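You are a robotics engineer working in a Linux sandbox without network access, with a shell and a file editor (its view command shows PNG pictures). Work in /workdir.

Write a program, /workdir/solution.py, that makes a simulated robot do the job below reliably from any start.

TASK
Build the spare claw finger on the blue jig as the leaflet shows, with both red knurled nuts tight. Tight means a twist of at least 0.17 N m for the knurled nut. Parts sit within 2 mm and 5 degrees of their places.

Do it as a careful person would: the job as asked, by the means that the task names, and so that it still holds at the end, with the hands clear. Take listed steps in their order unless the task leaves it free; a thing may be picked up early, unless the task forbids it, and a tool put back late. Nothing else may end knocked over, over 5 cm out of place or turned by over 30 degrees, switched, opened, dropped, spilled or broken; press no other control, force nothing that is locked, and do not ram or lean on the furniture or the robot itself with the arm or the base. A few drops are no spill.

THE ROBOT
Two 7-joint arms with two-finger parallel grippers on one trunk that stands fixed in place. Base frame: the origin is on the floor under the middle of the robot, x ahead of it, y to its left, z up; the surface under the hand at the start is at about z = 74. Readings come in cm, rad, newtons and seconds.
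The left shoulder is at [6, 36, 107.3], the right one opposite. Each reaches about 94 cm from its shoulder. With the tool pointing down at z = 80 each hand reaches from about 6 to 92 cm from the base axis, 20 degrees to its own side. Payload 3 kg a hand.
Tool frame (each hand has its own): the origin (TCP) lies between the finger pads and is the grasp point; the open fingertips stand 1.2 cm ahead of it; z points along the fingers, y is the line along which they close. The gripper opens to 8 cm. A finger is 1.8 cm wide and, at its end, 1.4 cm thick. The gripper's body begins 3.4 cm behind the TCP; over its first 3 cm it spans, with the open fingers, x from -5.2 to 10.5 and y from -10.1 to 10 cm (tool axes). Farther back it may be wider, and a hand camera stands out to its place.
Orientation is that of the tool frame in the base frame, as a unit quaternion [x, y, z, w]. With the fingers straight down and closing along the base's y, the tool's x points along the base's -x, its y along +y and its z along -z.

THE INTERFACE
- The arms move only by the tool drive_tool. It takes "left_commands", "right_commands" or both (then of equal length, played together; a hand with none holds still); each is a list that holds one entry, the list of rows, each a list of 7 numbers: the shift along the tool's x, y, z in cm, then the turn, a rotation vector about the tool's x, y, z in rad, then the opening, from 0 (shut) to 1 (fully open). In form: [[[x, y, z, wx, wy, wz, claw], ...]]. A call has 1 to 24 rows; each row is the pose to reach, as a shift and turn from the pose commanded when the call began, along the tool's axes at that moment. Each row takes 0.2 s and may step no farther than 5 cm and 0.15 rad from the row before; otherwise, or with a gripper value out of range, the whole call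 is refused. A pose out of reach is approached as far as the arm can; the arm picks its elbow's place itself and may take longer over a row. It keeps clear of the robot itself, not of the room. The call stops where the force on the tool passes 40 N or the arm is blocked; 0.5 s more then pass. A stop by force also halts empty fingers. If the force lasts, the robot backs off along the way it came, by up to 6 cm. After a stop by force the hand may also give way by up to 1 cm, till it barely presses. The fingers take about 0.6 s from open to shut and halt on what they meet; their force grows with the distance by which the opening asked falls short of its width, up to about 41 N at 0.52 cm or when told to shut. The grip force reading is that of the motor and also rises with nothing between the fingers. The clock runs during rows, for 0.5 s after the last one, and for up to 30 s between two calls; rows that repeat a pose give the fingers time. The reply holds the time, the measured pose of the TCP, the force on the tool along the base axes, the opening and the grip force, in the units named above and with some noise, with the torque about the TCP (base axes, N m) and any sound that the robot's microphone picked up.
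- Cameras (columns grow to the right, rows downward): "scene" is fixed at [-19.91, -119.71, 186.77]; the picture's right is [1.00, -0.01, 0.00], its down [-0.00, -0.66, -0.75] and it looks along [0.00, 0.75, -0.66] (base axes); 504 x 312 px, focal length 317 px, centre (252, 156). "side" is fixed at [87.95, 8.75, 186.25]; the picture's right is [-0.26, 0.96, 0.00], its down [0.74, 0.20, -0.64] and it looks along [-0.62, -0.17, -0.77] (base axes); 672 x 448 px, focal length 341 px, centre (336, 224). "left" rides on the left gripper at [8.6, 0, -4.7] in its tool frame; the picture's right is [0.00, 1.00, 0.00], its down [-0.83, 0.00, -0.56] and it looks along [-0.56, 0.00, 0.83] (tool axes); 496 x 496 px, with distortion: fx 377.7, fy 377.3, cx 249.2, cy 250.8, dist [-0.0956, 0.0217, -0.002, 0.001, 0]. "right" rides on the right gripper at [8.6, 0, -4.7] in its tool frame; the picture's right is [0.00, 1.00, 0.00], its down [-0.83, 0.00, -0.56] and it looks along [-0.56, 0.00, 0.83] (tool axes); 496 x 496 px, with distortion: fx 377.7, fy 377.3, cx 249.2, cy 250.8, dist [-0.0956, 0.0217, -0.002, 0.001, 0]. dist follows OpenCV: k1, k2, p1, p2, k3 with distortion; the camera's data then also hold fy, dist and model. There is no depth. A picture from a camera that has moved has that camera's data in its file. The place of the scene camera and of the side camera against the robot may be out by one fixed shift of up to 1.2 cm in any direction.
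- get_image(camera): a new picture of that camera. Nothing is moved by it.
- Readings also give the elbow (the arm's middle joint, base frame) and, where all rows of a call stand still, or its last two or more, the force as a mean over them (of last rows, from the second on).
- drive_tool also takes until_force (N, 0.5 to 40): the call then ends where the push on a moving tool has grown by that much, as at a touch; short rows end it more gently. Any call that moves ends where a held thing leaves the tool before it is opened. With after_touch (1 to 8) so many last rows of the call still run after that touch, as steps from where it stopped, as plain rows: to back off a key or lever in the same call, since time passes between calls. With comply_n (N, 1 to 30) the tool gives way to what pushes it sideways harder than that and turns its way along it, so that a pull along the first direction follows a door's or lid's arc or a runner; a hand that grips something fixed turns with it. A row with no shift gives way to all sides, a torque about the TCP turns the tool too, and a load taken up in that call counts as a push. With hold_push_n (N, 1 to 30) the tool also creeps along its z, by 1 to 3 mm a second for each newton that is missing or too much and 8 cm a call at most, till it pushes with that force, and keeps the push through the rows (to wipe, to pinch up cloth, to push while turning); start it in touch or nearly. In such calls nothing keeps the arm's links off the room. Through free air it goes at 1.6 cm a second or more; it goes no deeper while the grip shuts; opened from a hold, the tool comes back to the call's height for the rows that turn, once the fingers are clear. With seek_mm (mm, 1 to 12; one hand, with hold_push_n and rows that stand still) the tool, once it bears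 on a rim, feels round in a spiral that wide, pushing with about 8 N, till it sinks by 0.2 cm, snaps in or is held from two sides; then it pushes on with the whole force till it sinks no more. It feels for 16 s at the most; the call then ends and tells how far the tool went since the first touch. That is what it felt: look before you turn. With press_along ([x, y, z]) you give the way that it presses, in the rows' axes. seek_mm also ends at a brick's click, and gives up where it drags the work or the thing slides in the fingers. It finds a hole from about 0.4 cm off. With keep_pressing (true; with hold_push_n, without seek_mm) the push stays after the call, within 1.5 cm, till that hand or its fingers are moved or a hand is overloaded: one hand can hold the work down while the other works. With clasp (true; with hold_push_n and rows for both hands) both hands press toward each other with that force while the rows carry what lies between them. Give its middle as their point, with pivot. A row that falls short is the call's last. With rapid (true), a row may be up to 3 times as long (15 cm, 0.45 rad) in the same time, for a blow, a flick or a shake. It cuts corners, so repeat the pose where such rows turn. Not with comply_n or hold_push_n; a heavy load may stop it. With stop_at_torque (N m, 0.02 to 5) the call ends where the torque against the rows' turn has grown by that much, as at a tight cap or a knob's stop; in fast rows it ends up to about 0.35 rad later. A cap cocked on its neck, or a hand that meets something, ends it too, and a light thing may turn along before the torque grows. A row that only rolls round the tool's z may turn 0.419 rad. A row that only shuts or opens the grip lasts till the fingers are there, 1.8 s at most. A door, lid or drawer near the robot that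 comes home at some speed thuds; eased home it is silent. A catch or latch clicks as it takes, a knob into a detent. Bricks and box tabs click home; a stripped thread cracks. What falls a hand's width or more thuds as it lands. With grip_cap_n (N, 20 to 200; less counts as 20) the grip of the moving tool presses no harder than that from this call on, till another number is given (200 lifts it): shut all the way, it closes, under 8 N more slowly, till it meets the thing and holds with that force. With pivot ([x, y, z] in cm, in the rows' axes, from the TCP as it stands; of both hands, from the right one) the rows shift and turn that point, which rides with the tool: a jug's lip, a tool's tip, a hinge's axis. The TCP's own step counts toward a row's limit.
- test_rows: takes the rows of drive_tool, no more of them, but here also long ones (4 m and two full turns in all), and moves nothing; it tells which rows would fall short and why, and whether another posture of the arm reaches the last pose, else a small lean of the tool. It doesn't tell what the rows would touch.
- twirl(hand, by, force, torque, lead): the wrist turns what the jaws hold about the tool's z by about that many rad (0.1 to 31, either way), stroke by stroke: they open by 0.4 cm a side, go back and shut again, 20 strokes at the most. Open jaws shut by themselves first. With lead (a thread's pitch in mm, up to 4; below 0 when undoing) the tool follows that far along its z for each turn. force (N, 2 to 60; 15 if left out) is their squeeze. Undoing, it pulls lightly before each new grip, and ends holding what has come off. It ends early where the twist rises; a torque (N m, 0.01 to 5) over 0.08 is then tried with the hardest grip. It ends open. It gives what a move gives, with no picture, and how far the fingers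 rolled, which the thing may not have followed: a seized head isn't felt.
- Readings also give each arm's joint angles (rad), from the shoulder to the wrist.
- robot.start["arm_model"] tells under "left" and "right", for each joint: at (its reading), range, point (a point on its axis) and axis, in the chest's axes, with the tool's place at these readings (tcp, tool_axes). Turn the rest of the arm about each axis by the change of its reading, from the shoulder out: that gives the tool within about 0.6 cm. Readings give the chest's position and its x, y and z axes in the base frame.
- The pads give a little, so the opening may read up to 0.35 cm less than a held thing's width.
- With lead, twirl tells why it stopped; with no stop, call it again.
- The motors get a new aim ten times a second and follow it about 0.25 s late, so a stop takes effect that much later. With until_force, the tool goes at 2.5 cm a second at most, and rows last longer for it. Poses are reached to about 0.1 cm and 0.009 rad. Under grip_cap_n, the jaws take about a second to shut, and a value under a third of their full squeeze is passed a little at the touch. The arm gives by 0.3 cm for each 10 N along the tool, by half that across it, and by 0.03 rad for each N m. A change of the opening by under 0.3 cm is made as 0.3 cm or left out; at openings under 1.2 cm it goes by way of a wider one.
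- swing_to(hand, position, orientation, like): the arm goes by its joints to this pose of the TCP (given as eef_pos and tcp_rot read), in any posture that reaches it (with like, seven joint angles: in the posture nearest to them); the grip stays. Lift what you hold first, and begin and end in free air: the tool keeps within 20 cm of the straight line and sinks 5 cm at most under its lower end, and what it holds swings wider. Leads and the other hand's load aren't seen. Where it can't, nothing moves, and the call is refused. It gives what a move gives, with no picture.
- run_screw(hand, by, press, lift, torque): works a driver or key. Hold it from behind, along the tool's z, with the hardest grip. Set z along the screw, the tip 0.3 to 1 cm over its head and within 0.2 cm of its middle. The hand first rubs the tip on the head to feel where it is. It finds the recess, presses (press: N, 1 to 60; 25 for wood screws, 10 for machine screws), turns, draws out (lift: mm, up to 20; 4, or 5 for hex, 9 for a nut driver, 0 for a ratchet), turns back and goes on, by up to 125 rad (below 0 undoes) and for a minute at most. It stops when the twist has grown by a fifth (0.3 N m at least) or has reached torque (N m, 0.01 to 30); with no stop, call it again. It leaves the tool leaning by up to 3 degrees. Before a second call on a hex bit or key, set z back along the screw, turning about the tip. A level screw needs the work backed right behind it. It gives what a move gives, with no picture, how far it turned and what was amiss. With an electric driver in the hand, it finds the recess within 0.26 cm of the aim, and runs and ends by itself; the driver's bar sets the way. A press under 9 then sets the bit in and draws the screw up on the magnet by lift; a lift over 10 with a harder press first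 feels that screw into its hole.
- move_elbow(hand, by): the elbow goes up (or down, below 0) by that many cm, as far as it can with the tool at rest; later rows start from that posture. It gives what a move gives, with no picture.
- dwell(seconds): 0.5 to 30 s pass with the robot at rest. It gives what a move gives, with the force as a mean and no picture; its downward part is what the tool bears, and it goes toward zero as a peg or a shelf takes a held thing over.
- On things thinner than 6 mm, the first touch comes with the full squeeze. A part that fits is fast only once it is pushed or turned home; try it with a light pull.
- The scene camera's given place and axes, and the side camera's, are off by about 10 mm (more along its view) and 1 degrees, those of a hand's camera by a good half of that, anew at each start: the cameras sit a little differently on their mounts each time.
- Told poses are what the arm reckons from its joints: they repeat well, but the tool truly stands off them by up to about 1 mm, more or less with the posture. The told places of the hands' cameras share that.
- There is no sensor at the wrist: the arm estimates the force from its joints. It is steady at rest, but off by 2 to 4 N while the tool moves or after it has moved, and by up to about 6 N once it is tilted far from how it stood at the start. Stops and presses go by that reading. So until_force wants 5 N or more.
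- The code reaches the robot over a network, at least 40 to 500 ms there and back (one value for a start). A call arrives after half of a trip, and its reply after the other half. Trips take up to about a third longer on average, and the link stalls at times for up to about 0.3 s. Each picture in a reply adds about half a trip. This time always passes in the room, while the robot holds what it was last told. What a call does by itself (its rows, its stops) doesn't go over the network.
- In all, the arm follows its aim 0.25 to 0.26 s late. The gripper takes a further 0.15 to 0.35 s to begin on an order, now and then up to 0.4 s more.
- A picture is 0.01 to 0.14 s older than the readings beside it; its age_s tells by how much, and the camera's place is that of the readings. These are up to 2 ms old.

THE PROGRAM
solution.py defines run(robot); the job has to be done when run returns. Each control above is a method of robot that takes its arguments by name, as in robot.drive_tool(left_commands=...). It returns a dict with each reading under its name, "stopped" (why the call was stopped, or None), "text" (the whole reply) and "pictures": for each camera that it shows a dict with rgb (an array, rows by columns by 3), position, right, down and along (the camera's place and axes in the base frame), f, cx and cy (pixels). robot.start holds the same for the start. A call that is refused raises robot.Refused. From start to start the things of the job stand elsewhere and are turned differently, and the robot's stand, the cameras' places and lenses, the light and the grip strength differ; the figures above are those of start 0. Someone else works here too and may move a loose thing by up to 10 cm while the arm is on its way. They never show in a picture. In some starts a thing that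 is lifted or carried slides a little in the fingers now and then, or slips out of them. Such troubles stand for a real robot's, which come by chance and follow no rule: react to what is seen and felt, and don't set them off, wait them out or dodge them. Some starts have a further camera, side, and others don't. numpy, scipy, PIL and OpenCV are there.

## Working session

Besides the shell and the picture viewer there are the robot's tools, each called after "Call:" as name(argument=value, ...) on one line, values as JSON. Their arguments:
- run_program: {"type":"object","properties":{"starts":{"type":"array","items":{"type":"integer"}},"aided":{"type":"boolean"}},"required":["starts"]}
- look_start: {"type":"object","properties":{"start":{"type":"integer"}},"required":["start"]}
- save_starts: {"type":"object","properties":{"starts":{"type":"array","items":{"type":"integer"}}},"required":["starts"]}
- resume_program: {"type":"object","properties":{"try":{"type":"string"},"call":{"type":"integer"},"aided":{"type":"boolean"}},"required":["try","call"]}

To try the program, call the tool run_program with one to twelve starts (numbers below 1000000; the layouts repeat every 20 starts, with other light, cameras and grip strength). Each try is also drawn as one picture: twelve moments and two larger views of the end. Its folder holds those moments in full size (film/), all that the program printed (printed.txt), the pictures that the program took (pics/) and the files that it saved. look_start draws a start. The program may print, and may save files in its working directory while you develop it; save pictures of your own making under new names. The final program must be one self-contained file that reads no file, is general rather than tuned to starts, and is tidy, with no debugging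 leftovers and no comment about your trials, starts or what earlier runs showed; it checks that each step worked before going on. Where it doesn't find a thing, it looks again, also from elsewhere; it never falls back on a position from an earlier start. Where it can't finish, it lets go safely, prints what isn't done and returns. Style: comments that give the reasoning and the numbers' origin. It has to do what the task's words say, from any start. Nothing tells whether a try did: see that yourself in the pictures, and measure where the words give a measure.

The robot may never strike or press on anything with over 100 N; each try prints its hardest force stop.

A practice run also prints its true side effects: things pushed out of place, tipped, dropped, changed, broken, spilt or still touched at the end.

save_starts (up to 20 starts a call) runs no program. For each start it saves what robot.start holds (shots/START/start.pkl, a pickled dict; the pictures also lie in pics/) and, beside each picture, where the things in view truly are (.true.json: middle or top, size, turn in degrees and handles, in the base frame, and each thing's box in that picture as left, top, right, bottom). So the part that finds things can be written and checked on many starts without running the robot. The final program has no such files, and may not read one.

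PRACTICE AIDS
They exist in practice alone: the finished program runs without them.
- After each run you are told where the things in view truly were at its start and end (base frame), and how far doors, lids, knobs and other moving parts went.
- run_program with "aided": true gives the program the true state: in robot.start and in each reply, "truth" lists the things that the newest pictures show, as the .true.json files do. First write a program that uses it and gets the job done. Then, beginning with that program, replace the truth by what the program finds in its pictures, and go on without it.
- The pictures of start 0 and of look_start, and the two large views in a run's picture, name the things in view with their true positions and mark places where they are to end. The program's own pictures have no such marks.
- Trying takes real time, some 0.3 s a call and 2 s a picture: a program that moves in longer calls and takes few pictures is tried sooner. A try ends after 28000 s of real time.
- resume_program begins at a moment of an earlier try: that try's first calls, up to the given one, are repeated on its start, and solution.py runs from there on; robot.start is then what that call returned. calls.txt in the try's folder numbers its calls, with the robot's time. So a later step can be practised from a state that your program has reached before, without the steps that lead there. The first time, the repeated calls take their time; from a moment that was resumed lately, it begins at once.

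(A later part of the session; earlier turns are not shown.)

Call:
run_program(starts=[86,46,49,56,57,58,60,64], aided=true)

```text
start 86: the program ran to its end; ended at 2357 s after 1492 calls; force stops 0; side effects: none; picture: runs/032_start86/film.png
truly, at the start (base frame, cm): hex bolt middle [59.3, -17.4, 77.1], turned 40.0 degrees; finger plate middle [47.4, 30.9, 76.3], turned -112.0 degrees; black spacer middle [62.5, -31.1, 75.0], turned 132.0 degrees; hex bolt middle [56.5, -13.6, 77.1], turned 143.0 degrees; finger plate middle [55.2, 27.8, 76.3], turned -112.0 degrees; pivot bushing middle [54.1, -26.9, 76.5], turned -19.0 degrees; grip roller middle [53.0, -17.8, 76.5], turned -131.0 degrees; knurled nut middle [44.7, -22.5, 75.8], turned -90.0 degrees; bolt board middle [50.5, -22.5, 75.1], turned -90.0 degrees; finger jig middle [53.5, 2.0, 75.2], turned -90.0 degrees; towel middle [81.2, -31.3, 76.4], its own corners [[86.4, -32.1, 74.1], [89.2, -24.0, 76.4], [85.7, -24.7, 76.6], [70.8, -37.6, 74.1]], 22% lying open; plate board middle [51.2, 28.9, 75.0], turned -112.0 degrees; claw finger leaflet middle [83.1, 0.8, 87.3], turned -100.0 degrees
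truly, at the end (base frame, cm): hex bolt middle [54.3, -5.5, 78.0], turned 30.0 degrees; finger plate middle [47.4, 30.9, 76.3], turned -112.0 degrees; black spacer middle [54.5, 7.7, 77.8], turned 114.0 degrees; hex bolt middle [54.5, 7.7, 78.0], turned 150.0 degrees; finger plate middle [53.0, 2.5, 76.6], turned -90.0 degrees; black spacer middle [54.3, -5.6, 77.8], turned 178.0 degrees; pivot bushing middle [51.6, 7.0, 75.8], turned 136.0 degrees; grip roller middle [51.8, -4.8, 77.8], turned -147.0 degrees; knurled nut middle [44.6, -16.9, 75.8], turned -90.0 degrees; knurled nut middle [44.7, -22.5, 75.8], turned -90.0 degrees; folded team t-shirt middle [48.9, 57.7, 77.1], turned -89.0 degrees; plate board middle [51.2, 28.9, 75.0], turned -112.0 degrees; folded team t-shirt middle [49.8, 58.2, 75.0], turned -91.0 degrees; bolt board middle [50.5, -22.5, 75.1], turned -90.0 degrees; team t-shirt middle [78.5, 40.8, 76.6], its own corners (two of the hem, then the upper outer ends) [[84.0, 43.1, 74.6], [81.4, 38.5, 74.2], [77.6, 44.2, 74.1], [78.6, 26.2, 74.7]], the middle of its top edge [74.5, 37.0, 74.2], 20% lying open
2357 Not done: bushing, plate, nut, nut

start 46: the program ran to its end; ended at 1666 s after 870 calls; force stops 0; side effects: none; picture: runs/032_start46/film.png
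truly, at the start (base frame, cm): hex bolt middle [59.3, -17.4, 77.1], turned 40.0 degrees; finger plate middle [47.4, 30.9, 76.3], turned -112.0 degrees; black spacer middle [62.5, -31.1, 75.0], turned 132.0 degrees; hex bolt middle [56.5, -13.6, 77.1], turned 143.0 degrees; finger plate middle [55.2, 27.8, 76.3], turned -112.0 degrees; pivot bushing middle [54.1, -26.9, 76.5], turned -19.0 degrees; grip roller middle [53.0, -17.8, 76.5], turned -131.0 degrees; knurled nut middle [44.7, -16.9, 75.8], turned -90.0 degrees; knurled nut middle [44.7, -22.5, 75.8], turned -90.0 degrees; bolt board middle [50.5, -22.5, 75.1], turned -90.0 degrees; finger jig middle [53.5, 2.0, 75.2], turned -90.0 degrees; plate board middle [51.2, 28.9, 75.0], turned -112.0 degrees; towel middle [81.2, -31.3, 76.4], its own corners [[86.3, -32.2, 74.1], [89.1, -24.0, 76.4], [85.7, -24.8, 76.6], [70.8, -37.6, 74.1]], 22% lying open; claw finger leaflet middle [83.1, 0.8, 87.3], turned -100.0 degrees
truly, at the end (base frame, cm): hex bolt middle [54.3, -5.6, 78.0], turned 23.0 degrees; finger plate middle [53.0, 2.4, 76.6], turned -90.0 degrees; black spacer middle [54.5, 7.7, 77.8], turned -157.0 degrees; hex bolt middle [54.5, 7.7, 78.0], turned 145.0 degrees; finger plate middle [53.0, 2.4, 79.0], turned -90.0 degrees; black spacer middle [54.3, -5.6, 77.8], turned 174.0 degrees; pivot bushing middle [51.7, 10.5, 77.8], turned -12.0 degrees; grip roller middle [51.9, -4.9, 77.8], turned 124.0 degrees; knurled nut middle [54.5, 7.7, 79.9], turned 44.0 degrees; knurled nut middle [54.3, -5.6, 79.9], turned -119.0 degrees; folded team t-shirt middle [49.0, 57.7, 77.1], turned -89.0 degrees; plate board middle [51.3, 28.9, 75.0], turned -112.0 degrees; folded team t-shirt middle [49.8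, 58.2, 75.0], turned -91.0 degrees; bolt board middle [50.5, -22.5, 75.1], turned -90.0 degrees; team t-shirt middle [78.5, 40.8, 76.6], its own corners (two of the hem, then the upper outer ends) [[84.0, 43.1, 74.6], [81.4, 38.4, 74.2], [77.6, 44.2, 74.1], [78.7, 26.2, 74.7]], the middle of its top edge [74.5, 37.0, 74.2], 20% lying open
1666 The finger is built and both nuts are tight.

start 49: the program ran to its end; ended at 2145 s after 1101 calls; force stops 1, the hardest at 40 N; side effects: none; picture: runs/032_start49/film.png
truly, at the start (base frame, cm): hex bolt middle [59.0, -19.7, 77.1], turned 103.0 degrees; finger plate middle [49.1, 34.4, 76.3], turned -103.0 degrees; black spacer middle [42.9, -24.4, 75.0], turned 60.0 degrees; hex bolt middle [51.1, -7.9, 76.0], turned -27.0 degrees; finger plate middle [57.3, 32.5, 76.3], turned -103.0 degrees; black spacer middle [51.0, -26.2, 76.1], turned -87.0 degrees; pivot bushing middle [46.6, -22.6, 76.5], turned -121.0 degrees; grip roller middle [49.3, -17.8, 76.4], turned 46.0 degrees; knurled nut middle [65.5, -22.5, 75.0], turned 26.0 degrees; knurled nut middle [65.8, -7.8, 75.1], turned 117.0 degrees; finger jig middle [58.5, 7.0, 75.2], turned -90.0 degrees; plate board middle [53.2, 33.0, 75.0], turned -103.0 degrees; bolt board middle [55.5, -17.5, 75.1], turned -90.0 degrees; claw finger leaflet middle [82.0, 4.5, 87.3], turned -90.0 degrees
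truly, at the end (base frame, cm): hex bolt middle [59.5, 12.7, 78.0], turned -96.0 degrees; finger plate middle [58.0, 7.4, 79.0], turned -90.0 degrees; black spacer middle [59.5, 12.7, 77.8], turned 63.0 degrees; hex bolt middle [59.3, -0.6, 78.0], turned -36.0 degrees; finger plate middle [58.0, 7.4, 76.6], turned -90.0 degrees; black spacer middle [59.3, -0.6, 77.8], turned -114.0 degrees; pivot bushing middle [56.7, 15.5, 77.8], turned -128.0 degrees; grip roller middle [56.9, 0.1, 77.8], turned 40.0 degrees; knurled nut middle [59.5, 12.7, 79.9], turned -171.0 degrees; knurled nut middle [59.3, -0.6, 79.9], turned -174.0 degrees; folded team t-shirt middle [53.9, 62.7, 77.1], turned -89.0 degrees; plate board middle [53.2, 33.0, 75.0], turned -103.0 degrees; folded team t-shirt middle [54.8, 63.2, 75.0], turned -91.0 degrees; bolt board middle [55.5, -17.6, 75.1], turned -90.0 degrees
2145 The finger is built and both nuts are tight.

start 56: the program ran to its end; ended at 750 s after 518 calls; force stops 0; side effects: none; picture: runs/032_start56/film.png
truly, at the start (base frame, cm): hex bolt middle [59.4, -14.6, 77.1], turned -118.0 degrees; finger plate middle [43.0, 31.2, 76.3], turned -88.0 degrees; black spacer middle [61.3, -28.0, 75.0], turned -94.0 degrees; hex bolt middle [57.1, -22.1, 77.1], turned 171.0 degrees; finger plate middle [51.4, 31.4, 76.3], turned -88.0 degrees; black spacer middle [45.3, -28.6, 75.0], turned -1.0 degrees; pivot bushing middle [58.2, -5.7, 74.8], turned -180.0 degrees; grip roller middle [47.5, -12.1, 76.4], turned 159.0 degrees; knurled nut middle [43.0, -8.9, 75.8], turned -166.0 degrees; knurled nut middle [43.5, -16.9, 75.8], turned -19.0 degrees; bolt board middle [50.5, -17.5, 75.1], turned -90.0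 degrees; plate board middle [47.3, 30.9, 75.0], turned -88.0 degrees; finger jig middle [53.5, 7.0, 75.2], turned -90.0 degrees; towel middle [81.2, -26.3, 76.4], its own corners [[86.3, -27.2, 74.1], [89.1, -19.0, 76.4], [85.7, -19.7, 76.6], [70.8, -32.6, 74.1]], 22% lying open; claw finger leaflet middle [78.1, 7.1, 87.3], turned -93.0 degrees; team t-shirt middle [78.5, 45.8, 76.6], its own corners (two of the hem, then the upper outer ends) [[84.0, 48.1, 74.6], [81.4, 43.4, 74.2], [77.6, 49.2, 74.1], [78.7, 31.2, 74.7]], the middle of its top edge [74.5, 42.0, 74.2], 20% lying open
truly, at the end (base frame, cm): hex bolt middle [60.9, -10.9, 75.0], turned -74.0 degrees; finger plate middle [43.0, 31.2, 76.3], turned -88.0 degrees; black spacer middle [61.3, -28.0, 75.0], turned -94.0 degrees; hex bolt middle [54.3, -0.6, 78.0], turned -31.0 degrees; finger plate middle [51.4, 31.4, 76.3], turned -88.0 degrees; black spacer middle [45.3, -28.6, 75.0], turned -1.0 degrees; pivot bushing middle [58.2, -5.7, 74.8], turned -180.0 degrees; grip roller middle [47.5, -12.1, 76.4], turned 159.0 degrees; knurled nut middle [43.0, -8.9, 75.8], turned -166.0 degrees; knurled nut middle [43.5, -16.9, 75.8], turned -19.0 degrees; folded team t-shirt middle [49.0, 62.7, 77.1], turned -89.0 degrees; plate board middle [47.3, 30.9, 75.0], turned -88.0 degrees; folded team t-shirt middle [49.8, 63.2, 75.0], turned -91.0 degrees; bolt board middle [50.5, -17.5, 75.1], turned -90.0 degrees; team t-shirt middle [78.5, 45.8, 76.6], its own corners (two of the hem, then the upper outer ends) [[84.0, 48.1, 74.6], [81.4, 43.4, 74.2], [77.6, 49.2, 74.1], [78.7, 31.2, 74.7]], the middle of its top edge [74.5, 42.0, 74.2], 20% lying open
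750 Not done: bolt, bolt, plate, spacer, spacer, roller, bushing, plate, nut, nut

start 57: the program ran to its end; ended at 1786 s after 876 calls; force stops 0; side effects: none; picture: runs/032_start57/film.png
truly, at the start (base frame, cm): hex bolt middle [45.5, -15.0, 77.1], turned 71.0 degrees; finger plate middle [51.6, 29.3, 76.3], turned -90.0 degrees; black spacer middle [58.7, -28.7, 76.1], turned -142.0 degrees; hex bolt middle [55.6, -12.7, 76.0], turned -133.0 degrees; finger plate middle [60.0, 29.3, 76.3], turned -90.0 degrees; black spacer middle [59.2, -33.8, 75.0], turned 144.0 degrees; pivot bushing middle [60.4, -17.1, 75.4], turned 34.0 degrees; grip roller middle [54.0, -27.6, 76.4], turned 45.0 degrees; knurled nut middle [40.6, -26.5, 75.0], turned -23.0 degrees; knurled nut middle [40.5, -18.1, 75.0], turned -23.0 degrees; plate board middle [55.9, 28.9, 75.0], turned -90.0 degrees; finger jig middle [53.5, 2.0, 75.2], turned -90.0 degrees; bolt board middle [50.5, -22.5, 75.1], turned -90.0 degrees; claw finger leaflet middle [86.3, 2.5, 87.3], turned -104.0 degrees; team t-shirt middle [78.5, 40.8, 76.6], its own corners (two of the hem, then the upper outer ends) [[84.0, 43.1, 74.6], [81.4, 38.5, 74.2], [77.6, 44.2, 74.1], [78.6, 26.2, 74.7]], the middle of its top edge [74.5, 37.0, 74.2], 20% lying open; towel middle [81.2, -31.3, 76.4], its own corners [[86.4, -32.1, 74.1], [89.2, -24.0, 76.4], [85.7, -24.7, 76.6], [70.8, -37.6, 74.1]], 22% lying open
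truly, at the end (base frame, cm): finger plate middle [53.0, 2.4, 79.0], turned -90.0 degrees; black spacer middle [54.3, -5.6, 77.8], turned -148.0 degrees; hex bolt middle [54.5, 7.7, 78.0], turned -155.0 degrees; finger plate middle [53.0, 2.4, 76.6], turned -90.0 degrees; black spacer middle [54.5, 7.7, 77.8], turned -151.0 degrees; pivot bushing middle [51.7, 10.5, 77.8], turned 28.0 degrees; grip roller middle [51.9, -4.9, 77.8], turned 46.0 degrees; knurled nut middle [54.5, 7.7, 79.9], turned 150.0 degrees; knurled nut middle [54.3, -5.6, 79.9], turned -26.0 degrees; folded team t-shirt middle [48.9, 57.7, 77.1], turned -89.0 degrees; folded team t-shirt middle [49.8, 58.2, 75.0], turned -91.0 degrees; bolt board middle [50.5, -22.5, 75.1], turned -90.0 degrees; plate board middle [55.9, 28.9, 75.0], turned -90.0 degrees; team t-shirt middle [78.5, 40.8, 76.6], its own corners (two of the hem, then the upper outer ends) [[84.0, 43.1, 74.6], [81.4, 38.5, 74.2], [77.6, 44.2, 74.1], [78.6, 26.2, 74.7]], the middle of its top edge [74.5, 37.0, 74.2], 20% lying open
1786 The finger is built and both nuts are tight.

start 58: the program ran to its end; ended at 1070 s after 598 calls; force stops 0; side effects: none; picture: runs/032_start58/film.png
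truly, at the start (base frame, cm): finger plate middle [48.7, 34.7, 76.3], turned -101.0 degrees; black spacer middle [54.6, -25.7, 76.1], turned -73.0 degrees; hex bolt middle [53.8, -8.3, 77.1], turned 139.0 degrees; finger plate middle [57.0, 33.1, 76.3], turned -101.0 degrees; black spacer middle [66.2, -24.4, 75.0], turned -14.0 degrees; pivot bushing middle [60.7, -9.0, 75.4], turned 78.0 degrees; grip roller middle [50.6, -17.2, 76.7], turned -91.0 degrees; knurled nut middle [52.5, -22.1, 75.8], turned -30.0 degrees; plate board middle [52.9, 33.4, 75.0], turned -101.0 degrees; bolt board middle [50.6, -17.2, 75.1], turned -91.0 degrees; claw finger leaflet middle [76.3, 7.8, 87.3], turned -91.0 degrees; finger jig middle [53.5, 7.0, 75.2], turned -90.0 degrees; towel middle [81.2, -26.3, 76.4], its own corners [[86.3, -27.1, 74.1], [89.2, -19.0, 76.4], [85.7, -19.7, 76.6], [70.8, -32.6, 74.1]], 22% lying open; team t-shirt middle [78.5, 45.8, 76.6], its own corners (two of the hem, then the upper outer ends) [[84.0, 48.1, 74.6], [81.4, 43.5, 74.2], [77.6, 49.2, 74.1], [78.6, 31.2, 74.7]], the middle of its top edge [74.5, 42.0, 74.2], 20% lying open
truly, at the end (base frame, cm): hex bolt middle [60.1, 0.1, 74.4], turned -87.0 degrees; finger plate middle [48.7, 34.7, 76.3], turned -101.0 degrees; black spacer middle [54.6, -25.7, 76.1], turned -73.0 degrees; hex bolt middle [54.3, -0.6, 78.0], turned 151.0 degrees; finger plate middle [57.0, 33.1, 76.3], turned -101.0 degrees; pivot bushing middle [60.7, -9.0, 75.4], turned 78.0 degrees; grip roller middle [50.6, -17.2, 76.7], turned -91.0 degrees; knurled nut middle [49.1, -5.2, 74.7], turned -87.0 degrees; knurled nut middle [52.5, -22.1, 75.8], turned -30.0 degrees; folded team t-shirt middle [48.9,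 62.7, 77.1], turned -89.0 degrees; plate board middle [52.9, 33.4, 75.0], turned -101.0 degrees; folded team t-shirt middle [49.8, 63.2, 75.0], turned -91.0 degrees; bolt board middle [50.6, -17.2, 75.1], turned -91.0 degrees; team t-shirt middle [78.5, 45.8, 76.6], its own corners (two of the hem, then the upper outer ends) [[84.0, 48.1, 74.6], [81.4, 43.5, 74.2], [77.6, 49.2, 74.1], [78.6, 31.2, 74.7]], the middle of its top edge [74.5, 42.0, 74.2], 20% lying open
1070 Not done: bolt, plate, spacer, spacer, roller, bushing, plate, nut, nut

start 60: the program ran to its end; ended at 1905 s after 1009 calls; force stops 0; side effects: none; picture: runs/032_start60/film.png
truly, at the start (base frame, cm): hex bolt middle [47.9, -23.3, 77.1], turned 118.0 degrees; finger plate middle [45.5, 21.9, 76.3], turned -77.0 degrees; black spacer middle [58.8, -39.5, 75.0], turned -78.0 degrees; hex bolt middle [59.1, -22.3, 77.1], turned -26.0 degrees; finger plate middle [53.7, 23.8, 76.3], turned -77.0 degrees; black spacer middle [45.4, -36.3, 76.1], turned 80.0 degrees; pivot bushing middle [61.9, -28.1, 74.8], turned 90.0 degrees; grip roller middle [48.2, -31.7, 76.4], turned -8.0 degrees; knurled nut middle [41.8, -23.3, 75.8], turned -43.0 degrees; knurled nut middle [49.7, -17.5, 75.1], turned -14.0 degrees; claw finger leaflet middle [78.2, -2.5, 87.3], turned -78.0 degrees; finger jig middle [53.5, -3.0, 75.2], turned -90.0 degrees; bolt board middle [50.5, -27.5, 75.1], turned -90.0 degrees; plate board middle [49.8, 22.5, 75.0], turned -77.0 degrees; team t-shirt middle [78.5, 35.8, 76.6], its own corners (two of the hem, then the upper outer ends) [[84.0, 38.1, 74.6], [81.4, 33.5, 74.2], [77.6, 39.2, 74.1], [78.6, 21.2, 74.7]], the middle of its top edge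 [74.5, 32.0, 74.2], 20% lying open
truly, at the end (base frame, cm): finger plate middle [53.0, -2.6, 79.0], turned -90.0 degrees; black spacer middle [54.5, 2.7, 77.8], turned -22.0 degrees; finger plate middle [53.0, -2.6, 76.6], turned -90.0 degrees; black spacer middle [54.3, -10.6, 77.8], turned 75.0 degrees; pivot bushing middle [51.6, 5.5, 77.8], turned -146.0 degrees; grip roller middle [51.9, -9.9, 77.8], turned -12.0 degrees; knurled nut middle [54.3, -10.6, 79.9], turned -90.0 degrees; knurled nut middle [54.5, 2.7, 79.9], turned 94.0 degrees; folded team t-shirt middle [48.9, 52.7, 77.1], turned -89.0 degrees; plate board middle [49.8, 22.5, 75.0], turned -77.0 degrees; folded team t-shirt middle [49.8, 53.2, 75.0], turned -91.0 degrees; bolt board middle [50.5, -27.5, 75.1], turned -90.0 degrees; team t-shirt middle [78.5, 35.8, 76.6], its own corners (two of the hem, then the upper outer ends) [[84.0, 38.1, 74.6], [81.4, 33.5, 74.2], [77.6, 39.2, 74.1], [78.6, 21.2, 74.7]], the middle of its top edge [74.5, 32.0, 74.2], 20% lying open
1905 The finger is built and both nuts are tight.

start 64: the program ran to its end; ended at 2348 s after 1230 calls; force stops 0; side effects: none; picture: runs/032_start64/film.png
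truly, at the start (base frame, cm): hex bolt middle [44.0, -17.0, 74.4], turned -82.0 degrees; finger plate middle [50.4, 31.0, 76.3], turned -107.0 degrees; black spacer middle [65.8, -30.8, 75.0], turned 21.0 degrees; hex bolt middle [52.1, -16.6, 77.1], turned 12.0 degrees; finger plate middle [58.4, 28.5, 76.3], turned -107.0 degrees; black spacer middle [55.7, -34.2, 75.0], turned -118.0 degrees; pivot bushing middle [65.7, -15.5, 75.2], turned -101.0 degrees; grip roller middle [47.8, -26.6, 76.4], turned -180.0 degrees; knurled nut middle [58.0, -24.2, 75.9], turned 82.0 degrees; knurled nut middle [52.1, -24.7, 75.8], turned 103.0 degrees; finger jig middle [58.5, 2.0, 75.2], turned -90.0 degrees; plate board middle [54.4, 29.3, 75.0], turned -107.0 degrees; bolt board middle [55.5, -22.5, 75.1], turned -90.0 degrees; claw finger leaflet middle [85.3, 1.3, 87.3], turned -83.0 degrees
truly, at the end (base frame, cm): hex bolt middle [59.5, 7.7, 78.0], turned -150.0 degrees; finger plate middle [50.4, 31.0, 76.3], turned -107.0 degrees; black spacer middle [74.9, -4.4, 74.7], turned 8.0 degrees; hex bolt middle [59.3, -5.6, 78.0], turned 30.0 degrees; finger plate middle [58.0, 2.4, 76.6], turned -90.0 degrees; black spacer middle [59.4, -5.6, 77.8], turned -55.0 degrees; pivot bushing middle [65.7, -15.5, 75.2], turned -101.0 degrees; grip roller middle [47.8, -26.6, 76.4], turned -180.0 degrees; knurled nut middle [58.0, -24.2, 75.9], turned 82.0 degrees; knurled nut middle [52.1, -24.7, 75.8], turned 103.0 degrees; folded team t-shirt middle [53.9, 57.7, 77.1], turned -89.0 degrees; plate board middle [54.4, 29.3, 75.0], turned -107.0 degrees; folded team t-shirt middle [54.8, 58.2, 75.0], turned -91.0 degrees; bolt board middle [55.5, -22.5, 75.1], turned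 -90.0 degrees
2347 Not done: spacer, roller, bushing, plate, nut, nut
```

```bash
cd /workdir/runs; for s in 56 58; do echo "--- $s"; grep -v "^   ??\|jig:\|== call\|audit" 032_start$s/log.txt | cut -c1-150 | awk '/STRESS/{f=1} f' | sed 's/survey: \(nut\|roller\).*{/survey: ... {/' | head -46; done
```

```text
--- 56
  78.1 STRESS drop bolt right [ 56.12 -14.87  85.06]
  80.7 Setback: the right hand did not get where it was sent
  90.9 swing: right [ 0.1  -0.44 -0.02  2.78 -0.02  0.8  -1.47] (np.float64(0.06274281777285483), np.float64(0.005292289467665074)) 
 113.3 survey: nut [ 43.49 -16.93  75.85] nut [42.95 -8.96 75.85] roller [ 47.49 -12.13  76.3 ] bushing [58.27 -5.66 74.69] spacer [ 45.26 -28.68  74.
 132.8 locate: bolt 0.48 [ 55.98 -14.81  77.7 ] z[-0. -0.  1.] x-0 | TRUE [ 0.02  0.01 -0.  ] y168 t0
 132.8 grip: build it in 1.90 [ 55.98 -14.81  79.2 ] z[ 0.  0. -1.] x7 
 135.9 last look: 0.55 [-0.   -0.01 -0.  ] 
 141.6 at grip: 0.06 [ 0.05 -0.02  0.02] 
 146.0 STRESS drop bolt right [54.76 -4.13 85.17]
 148.3 Setback: the right hand did not get where it was sent
 176.4 survey: nut [ 43.5  -16.9   75.88] nut [42.98 -8.9  75.89] roller [ 47.49 -12.08  76.47] bushing [58.26 -5.66 74.75] spacer [ 45.3  -28.64  75.
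 197.8 locate: bolt 0.54 [ 59.42 -14.67  77.1 ] z[-0. -0.  1.] x-0 | TRUE [-0.02  0.07 -0.  ] y-118 t0
 197.8 grip: build it in 1.90 [ 59.42 -14.67  78.6 ] z[ 0.  0. -1.] x2 
 201.7 last look: 0.49 [-0.01  0.03  0.  ] 
 207.4 at grip: 0.04 [ 0.02 -0.03 -0.  ] 
 211.6 STRESS drop bolt right [ 58.19 -11.16  85.14]
 213.9 Setback: the right hand did not get where it was sent
 224.4 swing: right [ 0.1  -0.44 -0.02  2.78 -0.01  0.81 -1.48] (np.float64(0.039154208697089035), np.float64(0.003464621347323842)) 
 246.8 survey: nut [ 43.5  -16.94  75.85] nut [43.06 -8.94 75.87] roller [ 47.52 -12.12  76.42] bushing [58.29 -5.69 74.75] spacer [ 45.3  -28.67  75.
 264.0 locate: bolt 0.58 [54.4  -7.01 74.93] z[-0.15 -0.96  0.24] x-7 | TRUE [-0.    0.01  0.07] y161 t75
 264.0 grip: lay it in the open 1.90 [54.44 -6.79 75.8 ] z[-0.04 -0.23 -0.97] x-99 
 271.4 last look: 0.65 [ 0.01 -0.01  0.03] 
 276.1 at grip: 0.09 [ 0.06  0.04 -0.04] 
 283.1 slide: -0.05 
 283.1 inspect: bolt 0.59 [0.06 0.   0.85] [-0. -0. -0.] [50.97  0.    1.69] | TRUE [ 0.01  0.03 -0.05] y-92 t87
 288.0 put down: [ 90. 180.] [0.02 0.04 0.05] 
 300.3 locate: bolt 0.54 [41.62  5.06 74.4 ] z[ 1.   -0.   -0.05] x180 | TRUE [-0.12  0.04 -0.  ] y-88 t94
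 300.3 grip: pass it over 1.90 [41.22  5.06 75.33] z[-0.05  0.   -1.  ] x180 
 304.6 last look: 0.54 [-0.03  0.03 -0.04] 
 308.6 at grip: 0.04 [-0.01 -0.02 -0.04] 
 314.4 STRESS drop bolt right [42.91  3.85 85.82]
   ~~ ['heard: thud']
 316.8 Setback: the right hand did not get where it was sent
 326.4 swing: right [ 0.1  -0.44 -0.01  2.78 -0.01  0.81 -1.48] (np.float64(0.05035236249988118), np.float64(2.220446049250313e-16)) 
 347.7 survey: nut [ 43.49 -16.91  75.88] nut [42.96 -8.95 75.86] roller [ 47.49 -12.13  76.47] bushing [58.28 -5.74 74.84] spacer [ 45.27 -28.67  75.
 367.8 survey: bolt [42.56  5.74 74.5 ] {} 
 381.2 locate: bolt 0.57 [43.24  5.65 74.4 ] z[ 1.    0.02 -0.05] x-163 | TRUE [-0.04  0.05 -0.  ] y-92 t93
 381.2 grip: pass it over 1.90 [42.84  5.65 75.33] z[-0.05 -0.   -1.  ] x-179 
 391.1 last look: 0.53 [-0.01  0.01  0.01] 
 395.3 at grip: 0.06 [ 0.03 -0.05 -0.02] 
 402.3 slide: -0.08 
 402.3 inspect: bolt 0.58 [-0.41  0.    0.87] [0. 0. 0.] [-32.94  -0.     2.06] | TRUE [ 0.09  0.05 -0.03] y22 t44
 409.6 hand over: 0.08 1.99 46.79 [-0.    0.73  0.68] 
 420.7 swing: right [ 0.11 -0.44 -0.02  2.78 -0.01  0.81 -1.48] (np.float64(0.062182459254232304), np.float64(0.0028288524275326622)) 
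 424.0 STRESS drop bolt left [41.95  5.15 86.1 ]
 426.1 Setback: the left hand did not get where it was sent
--- 58
```

```bash
cd /workdir/runs; cat > ../dev/lg.sh <<'EOF'
#!/bin/bash
# lg.sh RUN FROM TO : filtered log
grep -v "^   ??\|jig:\|audit\|swing:\|slide:" /workdir/runs/$1/log.txt | awk -v a=$2 -v b=$3 '{t=$1+0; if (t>0) T=t} T>=a && T<=b' | sed -E 's/survey: .*(\{.*)/survey: ... \1/; s/(== call [0-9]+ done [0-9]+ \[[^]]*\]).*/\1/' | cut -c1-${4:-150}
EOF
chmod +x ../dev/lg.sh; ../dev/lg.sh 032_start56 426 800 | head -60
```

```text
 426.1 Setback: the left hand did not get where it was sent
 426.1 == call 299 done 0 []
 435.4 == call 307 done 0 []
 451.7 survey: ... {} 
 473.0 locate: bolt 0.59 [42.66  2.06 74.4 ] z[ 0.37 -0.93 -0.05] x23 | TRUE [-0.06  0.04 -0.  ] y19 t93
 473.0 grip: lay it in the open 1.90 [42.68  2.02 75.3 ] z[-0.02  0.05 -1.  ] x-68 
 478.5 last look: 0.58 [-0.02  0.01  0.04] 
 482.8 at grip: 0.10 [-0.   -0.08 -0.06] 
 488.9 inspect: bolt 0.54 [-0.09 -0.    0.8 ] [ 0.25  0.   -0.01] [20.98  0.   -1.  ] | TRUE [0.05 0.04 0.09] y92 t93
 494.0 put down: [ 90. 180.] [ 0.04 -0.01 -0.04] 
 496.3 == call 345 done 0 []
 506.2 locate: bolt 0.56 [41.33  5.06 74.4 ] z[ 1.    0.01 -0.05] x-173 | TRUE [-0.03  0.04 -0.  ] y92 t94
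 506.2 grip: pass it over 1.90 [40.93  5.06 75.33] z[-0.05 -0.   -1.  ] x-180 
 511.5 last look: 0.54 [-0.02 -0.01 -0.02] 
 517.1 at grip: 0.07 [0.07 0.01 0.02] 
 523.8 inspect: bolt 0.59 [-0.38 -0.    0.95] [0. 0. 0.] [-29.93  -0.     1.99] | TRUE [-0.03  0.   -0.05] y157 t44
 531.2 hand over: 0.04 2.02 46.90 [0.   0.72 0.69] 
 544.5 STRESS drop bolt left [42.78  5.25 87.09]
   ~~ ['heard: thud']
 547.1 Setback: the left hand did not get where it was sent
 547.1 == call 381 done 0 []
 555.3 == call 389 done 0 []
 569.0 survey: ... {} 
 585.2 locate: bolt 0.42 [ 60.43 -10.88  75.  ] z[ 0.94 -0.05 -0.33] x169 | TRUE [ 0.47 -0.02  0.  ] y-74 t112
 588.0 Setback: the fingers cannot get round the bolt
 588.0 == call 413 done 0 []
 601.4 survey: ... {'bolt': 1} 
 626.4 survey: ... {} 
 642.1 locate: bolt 0.53 [42.    6.49 74.4 ] z[-0.06  1.   -0.05] x3 | TRUE [ 0.    0.01 -0.  ] y4 t93
 642.1 grip: pass it over 1.90 [42.02  6.09 75.33] z[ 0.   -0.05 -1.  ] x-87 
 647.5 last look: 0.51 [0.01 0.   0.05] 
 652.3 at grip: 0.08 [0.05 0.05 0.04] 
 657.9 inspect: bolt 0.56 [-0.4  0.   0.9] [-0.  0. -0.] [-6.    0.    0.06] | TRUE [0.06 0.03 0.09] y21 t45
 665.4 hand over: 0.08 2.00 45.31 [-0.01  0.71  0.7 ] 
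 680.4 inspect: bolt 0.66 [0.07 0.   2.  ] [-0.    0.    0.23] [-0. -0.  0.] | TRUE [0.17 0.02 0.09] y-61 t0
 685.6 put down: [   0. -180.] [ 0.01 -0.03 -0.16] 
 688.1 == call 476 done 0 []
 705.6 locate: bolt 0.53 [41.59  5.11 76.  ] z[-0.  0.  1.] x-0 | TRUE [ 0.01 -0.01  0.  ] y-61 t0
 705.6 grip: build it in 1.90 [41.59  5.11 77.5 ] z[ 0. -0. -1.] x-3 
 708.4 last look: 0.53 [-0.  0.  0.] 
 712.7 at grip: 0.05 [-0.01 -0.05  0.  ] 
 717.3 inspect: bolt 0.68 [ 0.01 -0.    1.5 ] [ 0. -0. -0.] [ -0.04  -0.   -21.  ] | TRUE [ 0.05 -0.    0.06] y-69 t0
 723.2 touch: [0.05 0.08 0.37] [0.1 2.  1.7] 
 729.7 touch: [ 0.04 -0.01  0.3 ] [-0.9 -0.5  0.1] 
 730.7 inspect: bolt 0.64 [ 0.01 -0.    1.5 ] [-0. -0.  0.] [-0. -0. -0.] | TRUE [0.09 0.04 0.06] y-30 t1
 735.3 touch: [0.03 0.02 0.33] [1.  1.4 2. ] 
 742.0 touch: [-0.03 -0.04  0.1 ] [ 1.8  0.7 -0.9] 
 749.6 Not done: bolt, bolt, plate, spacer, spacer, roller, bushing, plate, nut, nut
cpu 128 MB 209
```

```bash
cd /workdir/runs; ../dev/lg.sh 032_start58 50 500 | head -70
```

```text
  71.4 locate: bolt 0.57 [ 42.09 -12.02  77.1 ] z[-0. -0.  1.] x-0 | TRUE [ 0.01 -0.08 -0.  ] y-89 t0
  71.4 grip: build it in 1.90 [ 42.09 -12.02  78.6 ] z[ 0.  0. -1.] x4 
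  75.3 last look: 0.59 [-0.01 -0.02  0.  ] 
  81.5 at grip: 0.04 [-0.01  0.02 -0.04] 
  87.1 inspect: bolt 0.56 [ 0.01 -0.    1.46] [-0. -0.  0.] [ -0.05   0.   -12.  ] | TRUE [ 0.02 -0.06 -0.03] y-82 t0
  91.1 touch: [ 0.   -0.    0.91] [ 0.6  3.  -0.5] 
  98.2 touch: [ 0.04 -0.    0.9 ] [ 1.4  2.4 -1.9] 
  99.3 inspect: bolt 0.55 [ 0.01 -0.    1.46] [ 0.   -0.    0.68] [ -0.2   0.  -48. ] | TRUE [-0.08 -0.03  0.61] y-104 t4
 101.3    !! ['stopped in row 3 (right hand): the held thing left the tool; the commanded pose is now the measured one']
 101.3 Setback: the right hand did not get where it was sent
 101.3 == call 74 done 0 []
 120.7 == call 86 done 0 []
 135.9 survey: ... {'bolt': 1} 
 164.2 survey: ... {'bolt': 1} 
 181.2 survey: ... {'bolt': 1} 
 199.9 survey: ... {'bolt': 1} 
 214.7 survey: ... {} 
 229.1 locate: bolt 0.52 [53.79 -8.31 77.1 ] z[-0.  0.  1.] x0 | TRUE [ 0.01  0.01 -0.  ] y139 t0
 229.1 grip: build it in 1.90 [53.79 -8.31 78.6 ] z[ 0. -0. -1.] x4 
 234.8 last look: 0.55 [ 0.   -0.01 -0.  ] 
 239.4 at grip: 0.03 [-0.01  0.   -0.03] 
 244.2 inspect: bolt 0.57 [-0.01 -0.    1.48] [-0.    0.    0.14] [  0.31  -0.   -51.  ] | TRUE [ 0.11 -0.03  0.07] y145 t0
 250.8 touch: [ 0.25  0.06 -0.12] [ 0.4  5.5 -0.4] 
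 254.2 == call 168 done 0 [0]
 259.3 sits: bolt 0.58 [-0.09  0.12 -0.12] 1.29 | TRUE [-0.03  0.02 -0.  ] y151 t0
 259.3 == call 174 done 1 []
 259.3 Setback: the hand cannot get near enough to look
 259.3 == call 174 done 1 []
 271.4 survey: ... {'bolt': 1} 
 306.4 survey: ... {} 
 316.5 locate: bolt 0.49 [58.76 -0.86 74.97] z[ 0.93  0.16 -0.33] x-142 | TRUE [0.14 0.06 0.03] y-79 t111
 328.4 drag: bolt (0, 0) [0.71 0.71 0.  ] 30.00 [0.11 0.1  0.02] 
 332.8 Setback: the fingers cannot get round the bolt
 332.8 == call 210 done 1 []
 347.2 survey: ... {} 
 366.7 locate: bolt 0.44 [59.91  0.07 74.4 ] z[ 1.   -0.01 -0.05] x166 | TRUE [ 0.19  0.03 -0.  ] y-87 t93
 371.1 Setback: the fingers cannot get round the bolt
 371.1 == call 230 done 1 []
 389.3 survey: ... {} 
 407.7 locate: bolt 0.50 [59.97  0.08 74.4 ] z[ 1.   -0.   -0.05] x179 | TRUE [ 0.13  0.02 -0.  ] y-87 t93
 412.2 Setback: the fingers cannot get round the bolt
 412.2 == call 252 done 1 []
 429.7 survey: ... {} 
 445.8 locate: bolt 0.54 [59.97  0.11 74.4 ] z[ 1.    0.02 -0.05] x-162 | TRUE [ 0.13 -0.01 -0.  ] y-87 t93
 450.8 Setback: the fingers cannot get round the bolt
 450.8 == call 274 done 1 []
 469.2 survey: ... {} 
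 487.8 locate: bolt 0.42 [59.85  0.07 74.4 ] z[ 1.   -0.02 -0.05] x163 | TRUE [ 0.25  0.03 -0.  ] y-87 t93
 493.1 Setback: the fingers cannot get round the bolt
 493.1 == call 294 done 1 []
```

```bash
cd /workdir/runs; grep -n "STRESS" 032_start86/log.txt 032_start64/log.txt | cut -c1-110; ../dev/lg.sh 032_start86 1000 2400 | grep -v "== call" | awk 'NR<=45'
```

```text
032_start86/log.txt:22: 132.9 STRESS drop bolt right [54.83  4.2  85.02]
032_start86/log.txt:160:1263.0 STRESS drop bushing right [52.12  2.9  83.73]
032_start86/log.txt:231:1943.2 STRESS drop bushing right [45.75  0.45 86.09]
032_start64/log.txt:30: 231.3 STRESS drop bolt left [45.77  0.08 86.28]
032_start64/log.txt:44: 327.8 STRESS drop bolt right [46.4  -0.4  83.04]
032_start64/log.txt:91: 633.9 STRESS drop spacer right [ 61.11 -12.94  83.51]
1001.6 at grip: 0.10 [-0.05  0.08  0.04] 
1006.3 inspect: bolt 0.60 [0.04 0.   1.54] [ 0. -0.  0.] [ 0. -0.  0.] | TRUE [0.04 0.05 0.07] y146 t0
1013.1 touch: [0.02 0.02 0.05] [-0.3  0.3  0.3] 
1022.9 sits: bolt 0.64 [-0.02  0.05 -0.01] 0.81 | TRUE [ 0.03 -0.01  0.01] y147 t0
1037.8 plate: 0.94 [55.43 27.19 76.54] z[0. 0. 1.] x-22 
1039.7 plate: 0.96 [55.44 27.17 76.55] z[0. 0. 1.] x-22 
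1043.4 at grip: 0.06 [ 0.01  0.06 -0.02] 
1049.1 inspect: plate 0.79 [ 0.55 -1.24 -0.03] [-0.1   0.02  0.24] [0.86 0.54 0.31] | TRUE [0.01 0.11 0.07] y-90 t1
1061.0 touch: [ 0.03 -0.02 -0.15] [ 0.4 -0.4  2.2] 
1070.3 sits: plate 0.79 [ 0.    0.01 -0.03] 1.45 | TRUE [0.1  0.13 0.  ] y-90 t0
1085.2 locate: spacer 0.77 [ 42.1  -33.06  75.  ] z[0. 0. 1.] x-0 | TRUE [-0.   -0.04  0.  ] y-94 t0
1085.2 grip: build it in 2.60 [ 42.1  -33.06  75.6 ] z[-0. -0. -1.] x88 
1097.3 last look: 0.88 [0. 0. 0.] 
1102.7 at grip: 0.05 [-0.01 -0.   -0.05] 
1116.2 inspect: spacer 0.78 [0.   0.   0.56] [0. 0. 0.] [-0.  0.  0.] | TRUE [0.02 0.05 0.01] y178 t0
1125.6 touch: [ 0.08 -0.08  0.  ] [1.  0.5 0.5] 
1136.2 sits: spacer 0.68 [ 0.06 -0.05 -0.07] 3.99 | TRUE [ 0.06 -0.02  0.  ] y178 t0
1147.5 locate: spacer 0.88 [ 62.48 -31.06  75.  ] z[ 0. -0.  1.] x-0 | TRUE [ 0.02 -0.04  0.  ] y132 t0
1147.5 grip: build it in 2.60 [ 62.48 -31.06  75.6 ] z[-0.  0. -1.] x18 
1158.5 last look: 0.84 [ 0. -0. -0.] 
1164.8 at grip: 0.10 [-0.05  0.07  0.05] 
1171.3 inspect: spacer 0.81 [0.03 0.   0.64] [-0. -0. -0.] [ 0. -0. -0.] | TRUE [0.11 0.04 0.01] y114 t0
1180.6 touch: [ 0.02  0.07 -0.02] [ 0.  -0.4  1.8] 
1191.2 sits: spacer 0.72 [ 0.02 -0.06 -0.09] 2.65 | TRUE [ 0.03 -0.02  0.01] y114 t0
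1203.2 locate: roller 0.91 [ 52.95 -17.77  76.52] z[-0.85  0.04  0.53] x-6 | TRUE [ 0.05 -0.03 -0.02] y-131 t58
1203.2 grip: build it in 3.50 [ 52.25 -17.74  77.14] z[ 0.62 -0.03 -0.79] x-3 
1208.9 last look: 0.91 [ 0.01 -0.01  0.01] 
1213.4 at grip: 0.09 [-0.03 -0.05  0.07] 
1219.7 inspect: roller 0.91 [ 0.14 -0.    0.95] [-0. -0. -0.] [-0.  0. -0.] | TRUE [ 0.02 -0.02  0.1 ] y-147 t2
1225.6 touch: [0.02 0.02 0.07] [-0.7  0.8  2.1] 
1235.6 sits: roller 0.73 [-0.11  0.05 -0.04] 2.17 | TRUE [-0.04 -0.01  0.  ] y-147 t0
1247.2 locate: bushing 0.88 [ 54.07 -26.82  76.45] z[-0.  0.  1.] x0 | TRUE [ 0.03 -0.08  0.05] y-19 t0
1247.2 grip: build it in 2.90 [ 54.07 -26.82  77.05] z[ 0. -0. -1.] x-3 
1251.6 last look: 0.86 [-0.02 -0.    0.  ] 
1256.2 at grip: 0.08 [ 0.01 -0.07  0.02] 
1263.0 STRESS drop bushing right [52.12  2.9  83.73]
1266.6 Setback: the right hand did not get where it was sent
1292.1 sits: spacer 0.67 [ 0.02 -0.01 -0.08] 4.16 | TRUE [ 0.05 -0.01  0.  ] y178 t0
1299.0 sits: spacer 0.72 [-0.02 -0.03 -0.09] 3.28 | TRUE [ 0.01 -0.02  0.01] y114 t0
1304.9 sits: roller 0.71 [-0.11  0.06 -0.04] 2.16 | TRUE [-0.04 -0.03  0.  ] y-147 t0
1318.2 survey: ... {'bushing': 1} 
1338.6 survey: ... {} 
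1354.1 locate: bushing 0.40 [52.14  2.92 76.69] z[-0. -0.  1.] x-0 | TRUE [ 0.06 -0.02 -0.29] y-16 t0
1354.1 Setback: the bushing is not where it was seen
1367.5 survey: ... {'bushing': 1} 
```

```bash
cd /workdir/runs; T=$(grep STRESS 032_start64/log.txt | tail -1 | awk '{print int($1)}'); ../dev/lg.sh 032_start64 $T 2400 | grep -v "== call" | uniq -f1 -c | awk 'NR<=40' | cut -c5-
```

```text
  1  633.9 STRESS drop spacer right [ 61.11 -12.94  83.51]
  1  637.3 Setback: the right hand did not get where it was sent
  5  679.5 survey: ... {'spacer': 1} 
  1  789.2 locate: spacer 0.81 [ 55.71 -34.2   75.  ] z[ 0. -0.  1.] x-0 | TRUE [-0.01  0.    0.  ] y-118 t0
  1  789.2 grip: build it in 2.60 [ 55.71 -34.2   75.6 ] z[-0.  0. -1.] x-70 
  1  795.4 last look: 0.72 [-0.    0.02  0.  ] 
  1  803.6 at grip: 0.07 [-0.04  0.05 -0.03] 
  1  811.7 inspect: spacer 0.92 [ 0.08 -0.    0.59] [0. 0. 0.] [-0.  0. -0.] | TRUE [ 0.02 -0.06  0.  ] y-55 t0
  1  822.7 touch: [0.09 0.04 0.02] [-0.6  1.5  1. ] 
  1  836.0 sits: spacer 0.67 [ 0.11 -0.02 -0.09] 3.26 | TRUE [0.1  0.04 0.02] y-55 t0
  5  852.5 survey: ... {'spacer': 1} 
  1  942.3 Setback: no spacer is to be seen
  5  963.7 survey: ... {'spacer': 1} 
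  1 1064.4 Setback: no spacer is to be seen
  5 1088.6 survey: ... {'spacer': 1} 
  1 1173.8 Setback: no spacer is to be seen
  1 1198.2 survey: ... {'spacer': 1} 
  1 1228.2 survey: ... {} 
  1 1236.2 locate: spacer 0.33 [73.56 -4.95 76.16] z[-0.72  0.18  0.67] x1 | TRUE [ 1.34  0.55 -1.46] y8 t90
  1 1236.2 Setback: the spacer is not where it was seen
  5 1259.9 survey: ... {'spacer': 1} 
  1 1356.0 Setback: no spacer is to be seen
  4 1381.6 survey: ... {'spacer': 1} 
  1 1460.9 Setback: no spacer is to be seen
  1 1486.2 survey: ... {} 
  1 1509.3 locate: spacer 0.00 [ 34.51 -25.66  74.63] z[ 0.64 -0.13  0.75] x32 | TRUE [24.89 20.06  3.17] y-55 t0
  1 1509.3 Setback: the spacer is not where it was seen
  1 1530.7 survey: ... {} 
  1 1556.4 locate: spacer 0.00 [ 35.01 -21.12  74.7 ] z[-0.5   0.85 -0.19] x40 | TRUE [24.39 15.52  3.1 ] y-55 t0
  1 1556.4 Setback: the spacer is not where it was seen
  5 1577.0 survey: ... {'spacer': 1} 
  1 1663.2 Setback: no spacer is to be seen
  1 1685.8 survey: ... {} 
  1 1708.6 locate: spacer 0.00 [ 34.48 -25.73  74.72] z[ 0.17 -0.63  0.76] x-13 | TRUE [24.92 20.13  3.08] y-55 t0
  1 1708.6 Setback: the spacer is not where it was seen
  1 1730.4 survey: ... {} 
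  1 1753.2 locate: spacer 0.00 [ 34.91 -21.33  74.56] z[0.8  0.44 0.41] x-41 | TRUE [24.49 15.73  3.24] y-55 t0
  1 1753.2 Setback: the spacer is not where it was seen
  5 1773.7 survey: ... {'spacer': 1} 
  1 1858.6 Setback: no spacer is to be seen
```

```bash
cd /workdir/runs; ../dev/lg.sh 032_start86 1360 2400 | grep -v "== call\|last look" | uniq -f1 -c | cut -c5- | awk 'NR<=64'; echo;  ../dev/lg.sh 032_start86 130 1000 | grep -v "== call\|last look\|sits" | uniq -f1 -c | cut -c5- | awk 'NR<=34'
```

```text
  5 1367.5 survey: ... {'bushing': 1} 
  1 1446.2 Setback: no bushing is to be seen
  1 1467.8 survey: ... {'bushing': 1} 
  1 1486.2 survey: ... {} 
  1 1501.0 locate: bushing 0.40 [52.19  2.75 76.91] z[-0.66  0.74 -0.11] x47 | TRUE [ 0.01  0.15 -0.51] y-16 t0
  1 1501.0 Setback: the bushing is not where it was seen
  5 1516.8 survey: ... {'bushing': 1} 
  1 1593.9 Setback: no bushing is to be seen
  1 1612.1 survey: ... {} 
  1 1627.5 locate: bushing 0.11 [52.26 -3.63 77.08] z[-0.66  0.74 -0.1 ] x46 | TRUE [-0.06  6.53 -0.68] y-16 t0
  1 1627.5 Setback: the bushing is not where it was seen
  1 1643.3 survey: ... {'bushing': 1} 
  1 1660.6 survey: ... {} 
  1 1675.9 locate: bushing 0.38 [52.09  2.97 76.82] z[ 0.97 -0.06  0.24] x-38 | TRUE [ 0.11 -0.07 -0.42] y-16 t0
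  1 1675.9 Setback: the bushing is not where it was seen
  5 1692.1 survey: ... {'bushing': 1} 
  1 1767.4 Setback: no bushing is to be seen
  1 1786.1 survey: ... {} 
  1 1803.7 locate: bushing 0.12 [52.27 -3.56 76.91] z[ 0.09  0.94 -0.32] x-4 | TRUE [-0.07  6.46 -0.51] y-16 t0
  1 1803.7 Setback: the bushing is not where it was seen
  1 1819.5 survey: ... {'bushing': 1} 
  1 1836.3 survey: ... {} 
  1 1849.6 locate: bushing 0.40 [52.19  2.81 76.98] z[-0.52  0.83 -0.2 ] x75 | TRUE [ 0.01  0.09 -0.58] y-16 t0
  1 1849.6 grip: pass it over 2.90 [52.53  1.92 77.91] z[ 0.32 -0.03 -0.95] x-58 
  1 1860.8 at grip: 0.02 [-0.01 -0.01 -0.01] 
  1 1863.8 Setback: the fingers shut to 0.00 cm, which is not the bushing's width
  1 1880.5 survey: ... {'bushing': 1} 
  1 1900.8 survey: ... {} 
  1 1918.7 locate: bushing 0.66 [50.51  4.9  75.83] z[-0.68  0.74 -0.04] x47 | TRUE [ 0.09  0.   -0.03] y43 t90
  1 1918.7 grip: pass it over 2.20 [49.74  5.74 76.79] z[ 0.03 -0.03 -1.  ] x133 
  1 1935.9 at grip: 0.05 [0.02 0.04 0.03] 
  1 1943.2 STRESS drop bushing right [45.75  0.45 86.09]
  1 1946.1 Setback: the right hand did not get where it was sent
  1 1976.1 sits: spacer 0.67 [ 0.01 -0.01 -0.08] 4.31 | TRUE [ 0.05 -0.02  0.  ] y178 t0
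  1 1983.0 sits: spacer 0.70 [ 0.06 -0.05 -0.07] 3.92 | TRUE [ 0.02 -0.02  0.01] y114 t0
  1 1989.5 sits: roller 0.72 [-0.1   0.06 -0.02] 3.22 | TRUE [-0.04  0.07  0.  ] y-147 t0
  1 2003.3 survey: ... {'bushing': 1} 
  1 2025.2 survey: ... {} 
  1 2040.8 locate: bushing 0.52 [51.57  7.   76.16] z[0. 0. 1.] x0 | TRUE [ 0.03  0.1  -0.36] y136 t90
  1 2040.8 Setback: the bushing is not where it was seen
  5 2054.4 survey: ... {'bushing': 1} 
  1 2135.2 Setback: no bushing is to be seen
  1 2156.4 survey: ... {'bushing': 1} 
  1 2175.0 survey: ... {} 
  1 2189.5 locate: bushing 0.55 [51.59  6.95 76.2 ] z[0.76 0.23 0.61] x25 | TRUE [ 0.01  0.15 -0.4 ] y136 t90
  1 2200.8 drag: bushing (0, 0) [-0.97  0.26  0.  ] 150.00 [ 0.07 -0.02 -0.44] 
  1 2205.1 Setback: the fingers cannot get round the bushing
  1 2223.0 survey: ... {'bushing': 1} 
  1 2244.8 survey: ... {} 
  1 2259.5 locate: bushing 0.50 [51.57  6.98 76.11] z[0.14 0.14 0.98] x-4 | TRUE [ 0.03  0.02 -0.31] y136 t90
  1 2269.1 drag: bushing (0, 0) [-0.71 -0.71  0.  ] 195.00 [ 0.06 -0.09 -0.38] 
  1 2273.4 Setback: the fingers cannot get round the bushing
  1 2297.5 survey: ... {'bushing': 1} 
  1 2318.8 survey: ... {} 
  1 2334.7 locate: bushing 0.53 [51.58  6.95 76.19] z[0.14 0.14 0.98] x2 | TRUE [ 0.02  0.05 -0.39] y136 t90
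  1 2345.8 drag: bushing (0, 0) [-0.71 -0.71  0.  ] 135.00 [-0.01  0.01 -0.4 ] 
  1 2350.3 Setback: the fingers cannot get round the bushing
  1 2357.2 Not done: bushing, plate, nut, nut
  1 cpu 446 MB 217

  1  132.9 STRESS drop bolt right [54.83  4.2  85.02]
  1  135.5 Setback: the right hand did not get where it was sent
  5  181.1 survey: ... {'bolt': 1} 
  1  265.1 Setback: no bolt is to be seen
  5  284.0 survey: ... {'bolt': 1} 
  1  370.0 Setback: no bolt is to be seen
  4  390.0 survey: ... {'bolt': 1} 
  1  465.7 survey: ... {} 
  1  480.4 locate: bolt 0.25 [51.95 21.68 75.23] z[ 0.89  0.07 -0.45] x-165 | TRUE [  2.85 -17.58   1.77] y146 t0
  1  480.4 Setback: the bolt is not where it was seen
  1  499.1 survey: ... {} 
  1  519.0 locate: bolt 0.09 [ 29.39 -24.22  74.82] z[ 0.69  0.72 -0.03] x-45 | TRUE [24.91 18.62  3.18] y28 t0
  1  519.0 Setback: the bolt is not where it was seen
  1  537.0 survey: ... {} 
  1  561.8 locate: bolt 0.08 [ 29.91 -22.93  74.11] z[0.7  0.71 0.1 ] x-39 | TRUE [24.39 17.33  3.89] y28 t0
  1  561.8 Setback: the bolt is not where it was seen
  1  577.5 survey: ... {} 
  1  602.5 locate: bolt 0.04 [ 29.   -11.54  74.1 ] z[ 0.97  0.02 -0.22] x-175 | TRUE [25.3   5.94  3.9 ] y28 t0
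  1  602.5 Setback: the bolt is not where it was seen
  1  618.2 survey: ... {'bolt': 1} 
  1  641.4 survey: ... {} 
  1  658.8 locate: bolt 0.16 [54.41 20.55 76.5 ] z[-0.  0.  1.] x0 | TRUE [  0.39 -16.45   0.5 ] y146 t0
  1  658.8 Setback: the bolt is not where it was seen
  1  681.5 survey: ... {'bolt': 1} 
  1  705.8 survey: ... {} 
  1  720.5 locate: bolt 0.21 [54.19 19.15 76.34] z[-0. -0.  1.] x0 | TRUE [  0.61 -15.05   0.66] y146 t0
  1  720.5 Setback: the bolt is not where it was seen
  4  738.6 survey: ... {'bolt': 1} 
  1  813.1 survey: ... {} 
  1  821.6 locate: bolt 0.15 [57.16 36.14 75.18] z[-0.86  0.49  0.14] x47 | TRUE [ -2.36 -32.04   1.82] y146 t0
  1  821.6 Setback: the bolt is not where it was seen
  1  840.2 survey: ... {} 
  1  860.8 locate: bolt 0.25 [53.79 -6.82 76.84] z[-0.69 -0.72 -0.08] x-48 | TRUE [0.51 1.22 1.16] y28 t0
  1  860.8 grip: lay it in the open 1.90 [52.47 -8.37 77.1 ] z[-0.13  0.24 -0.96] x-134 
```

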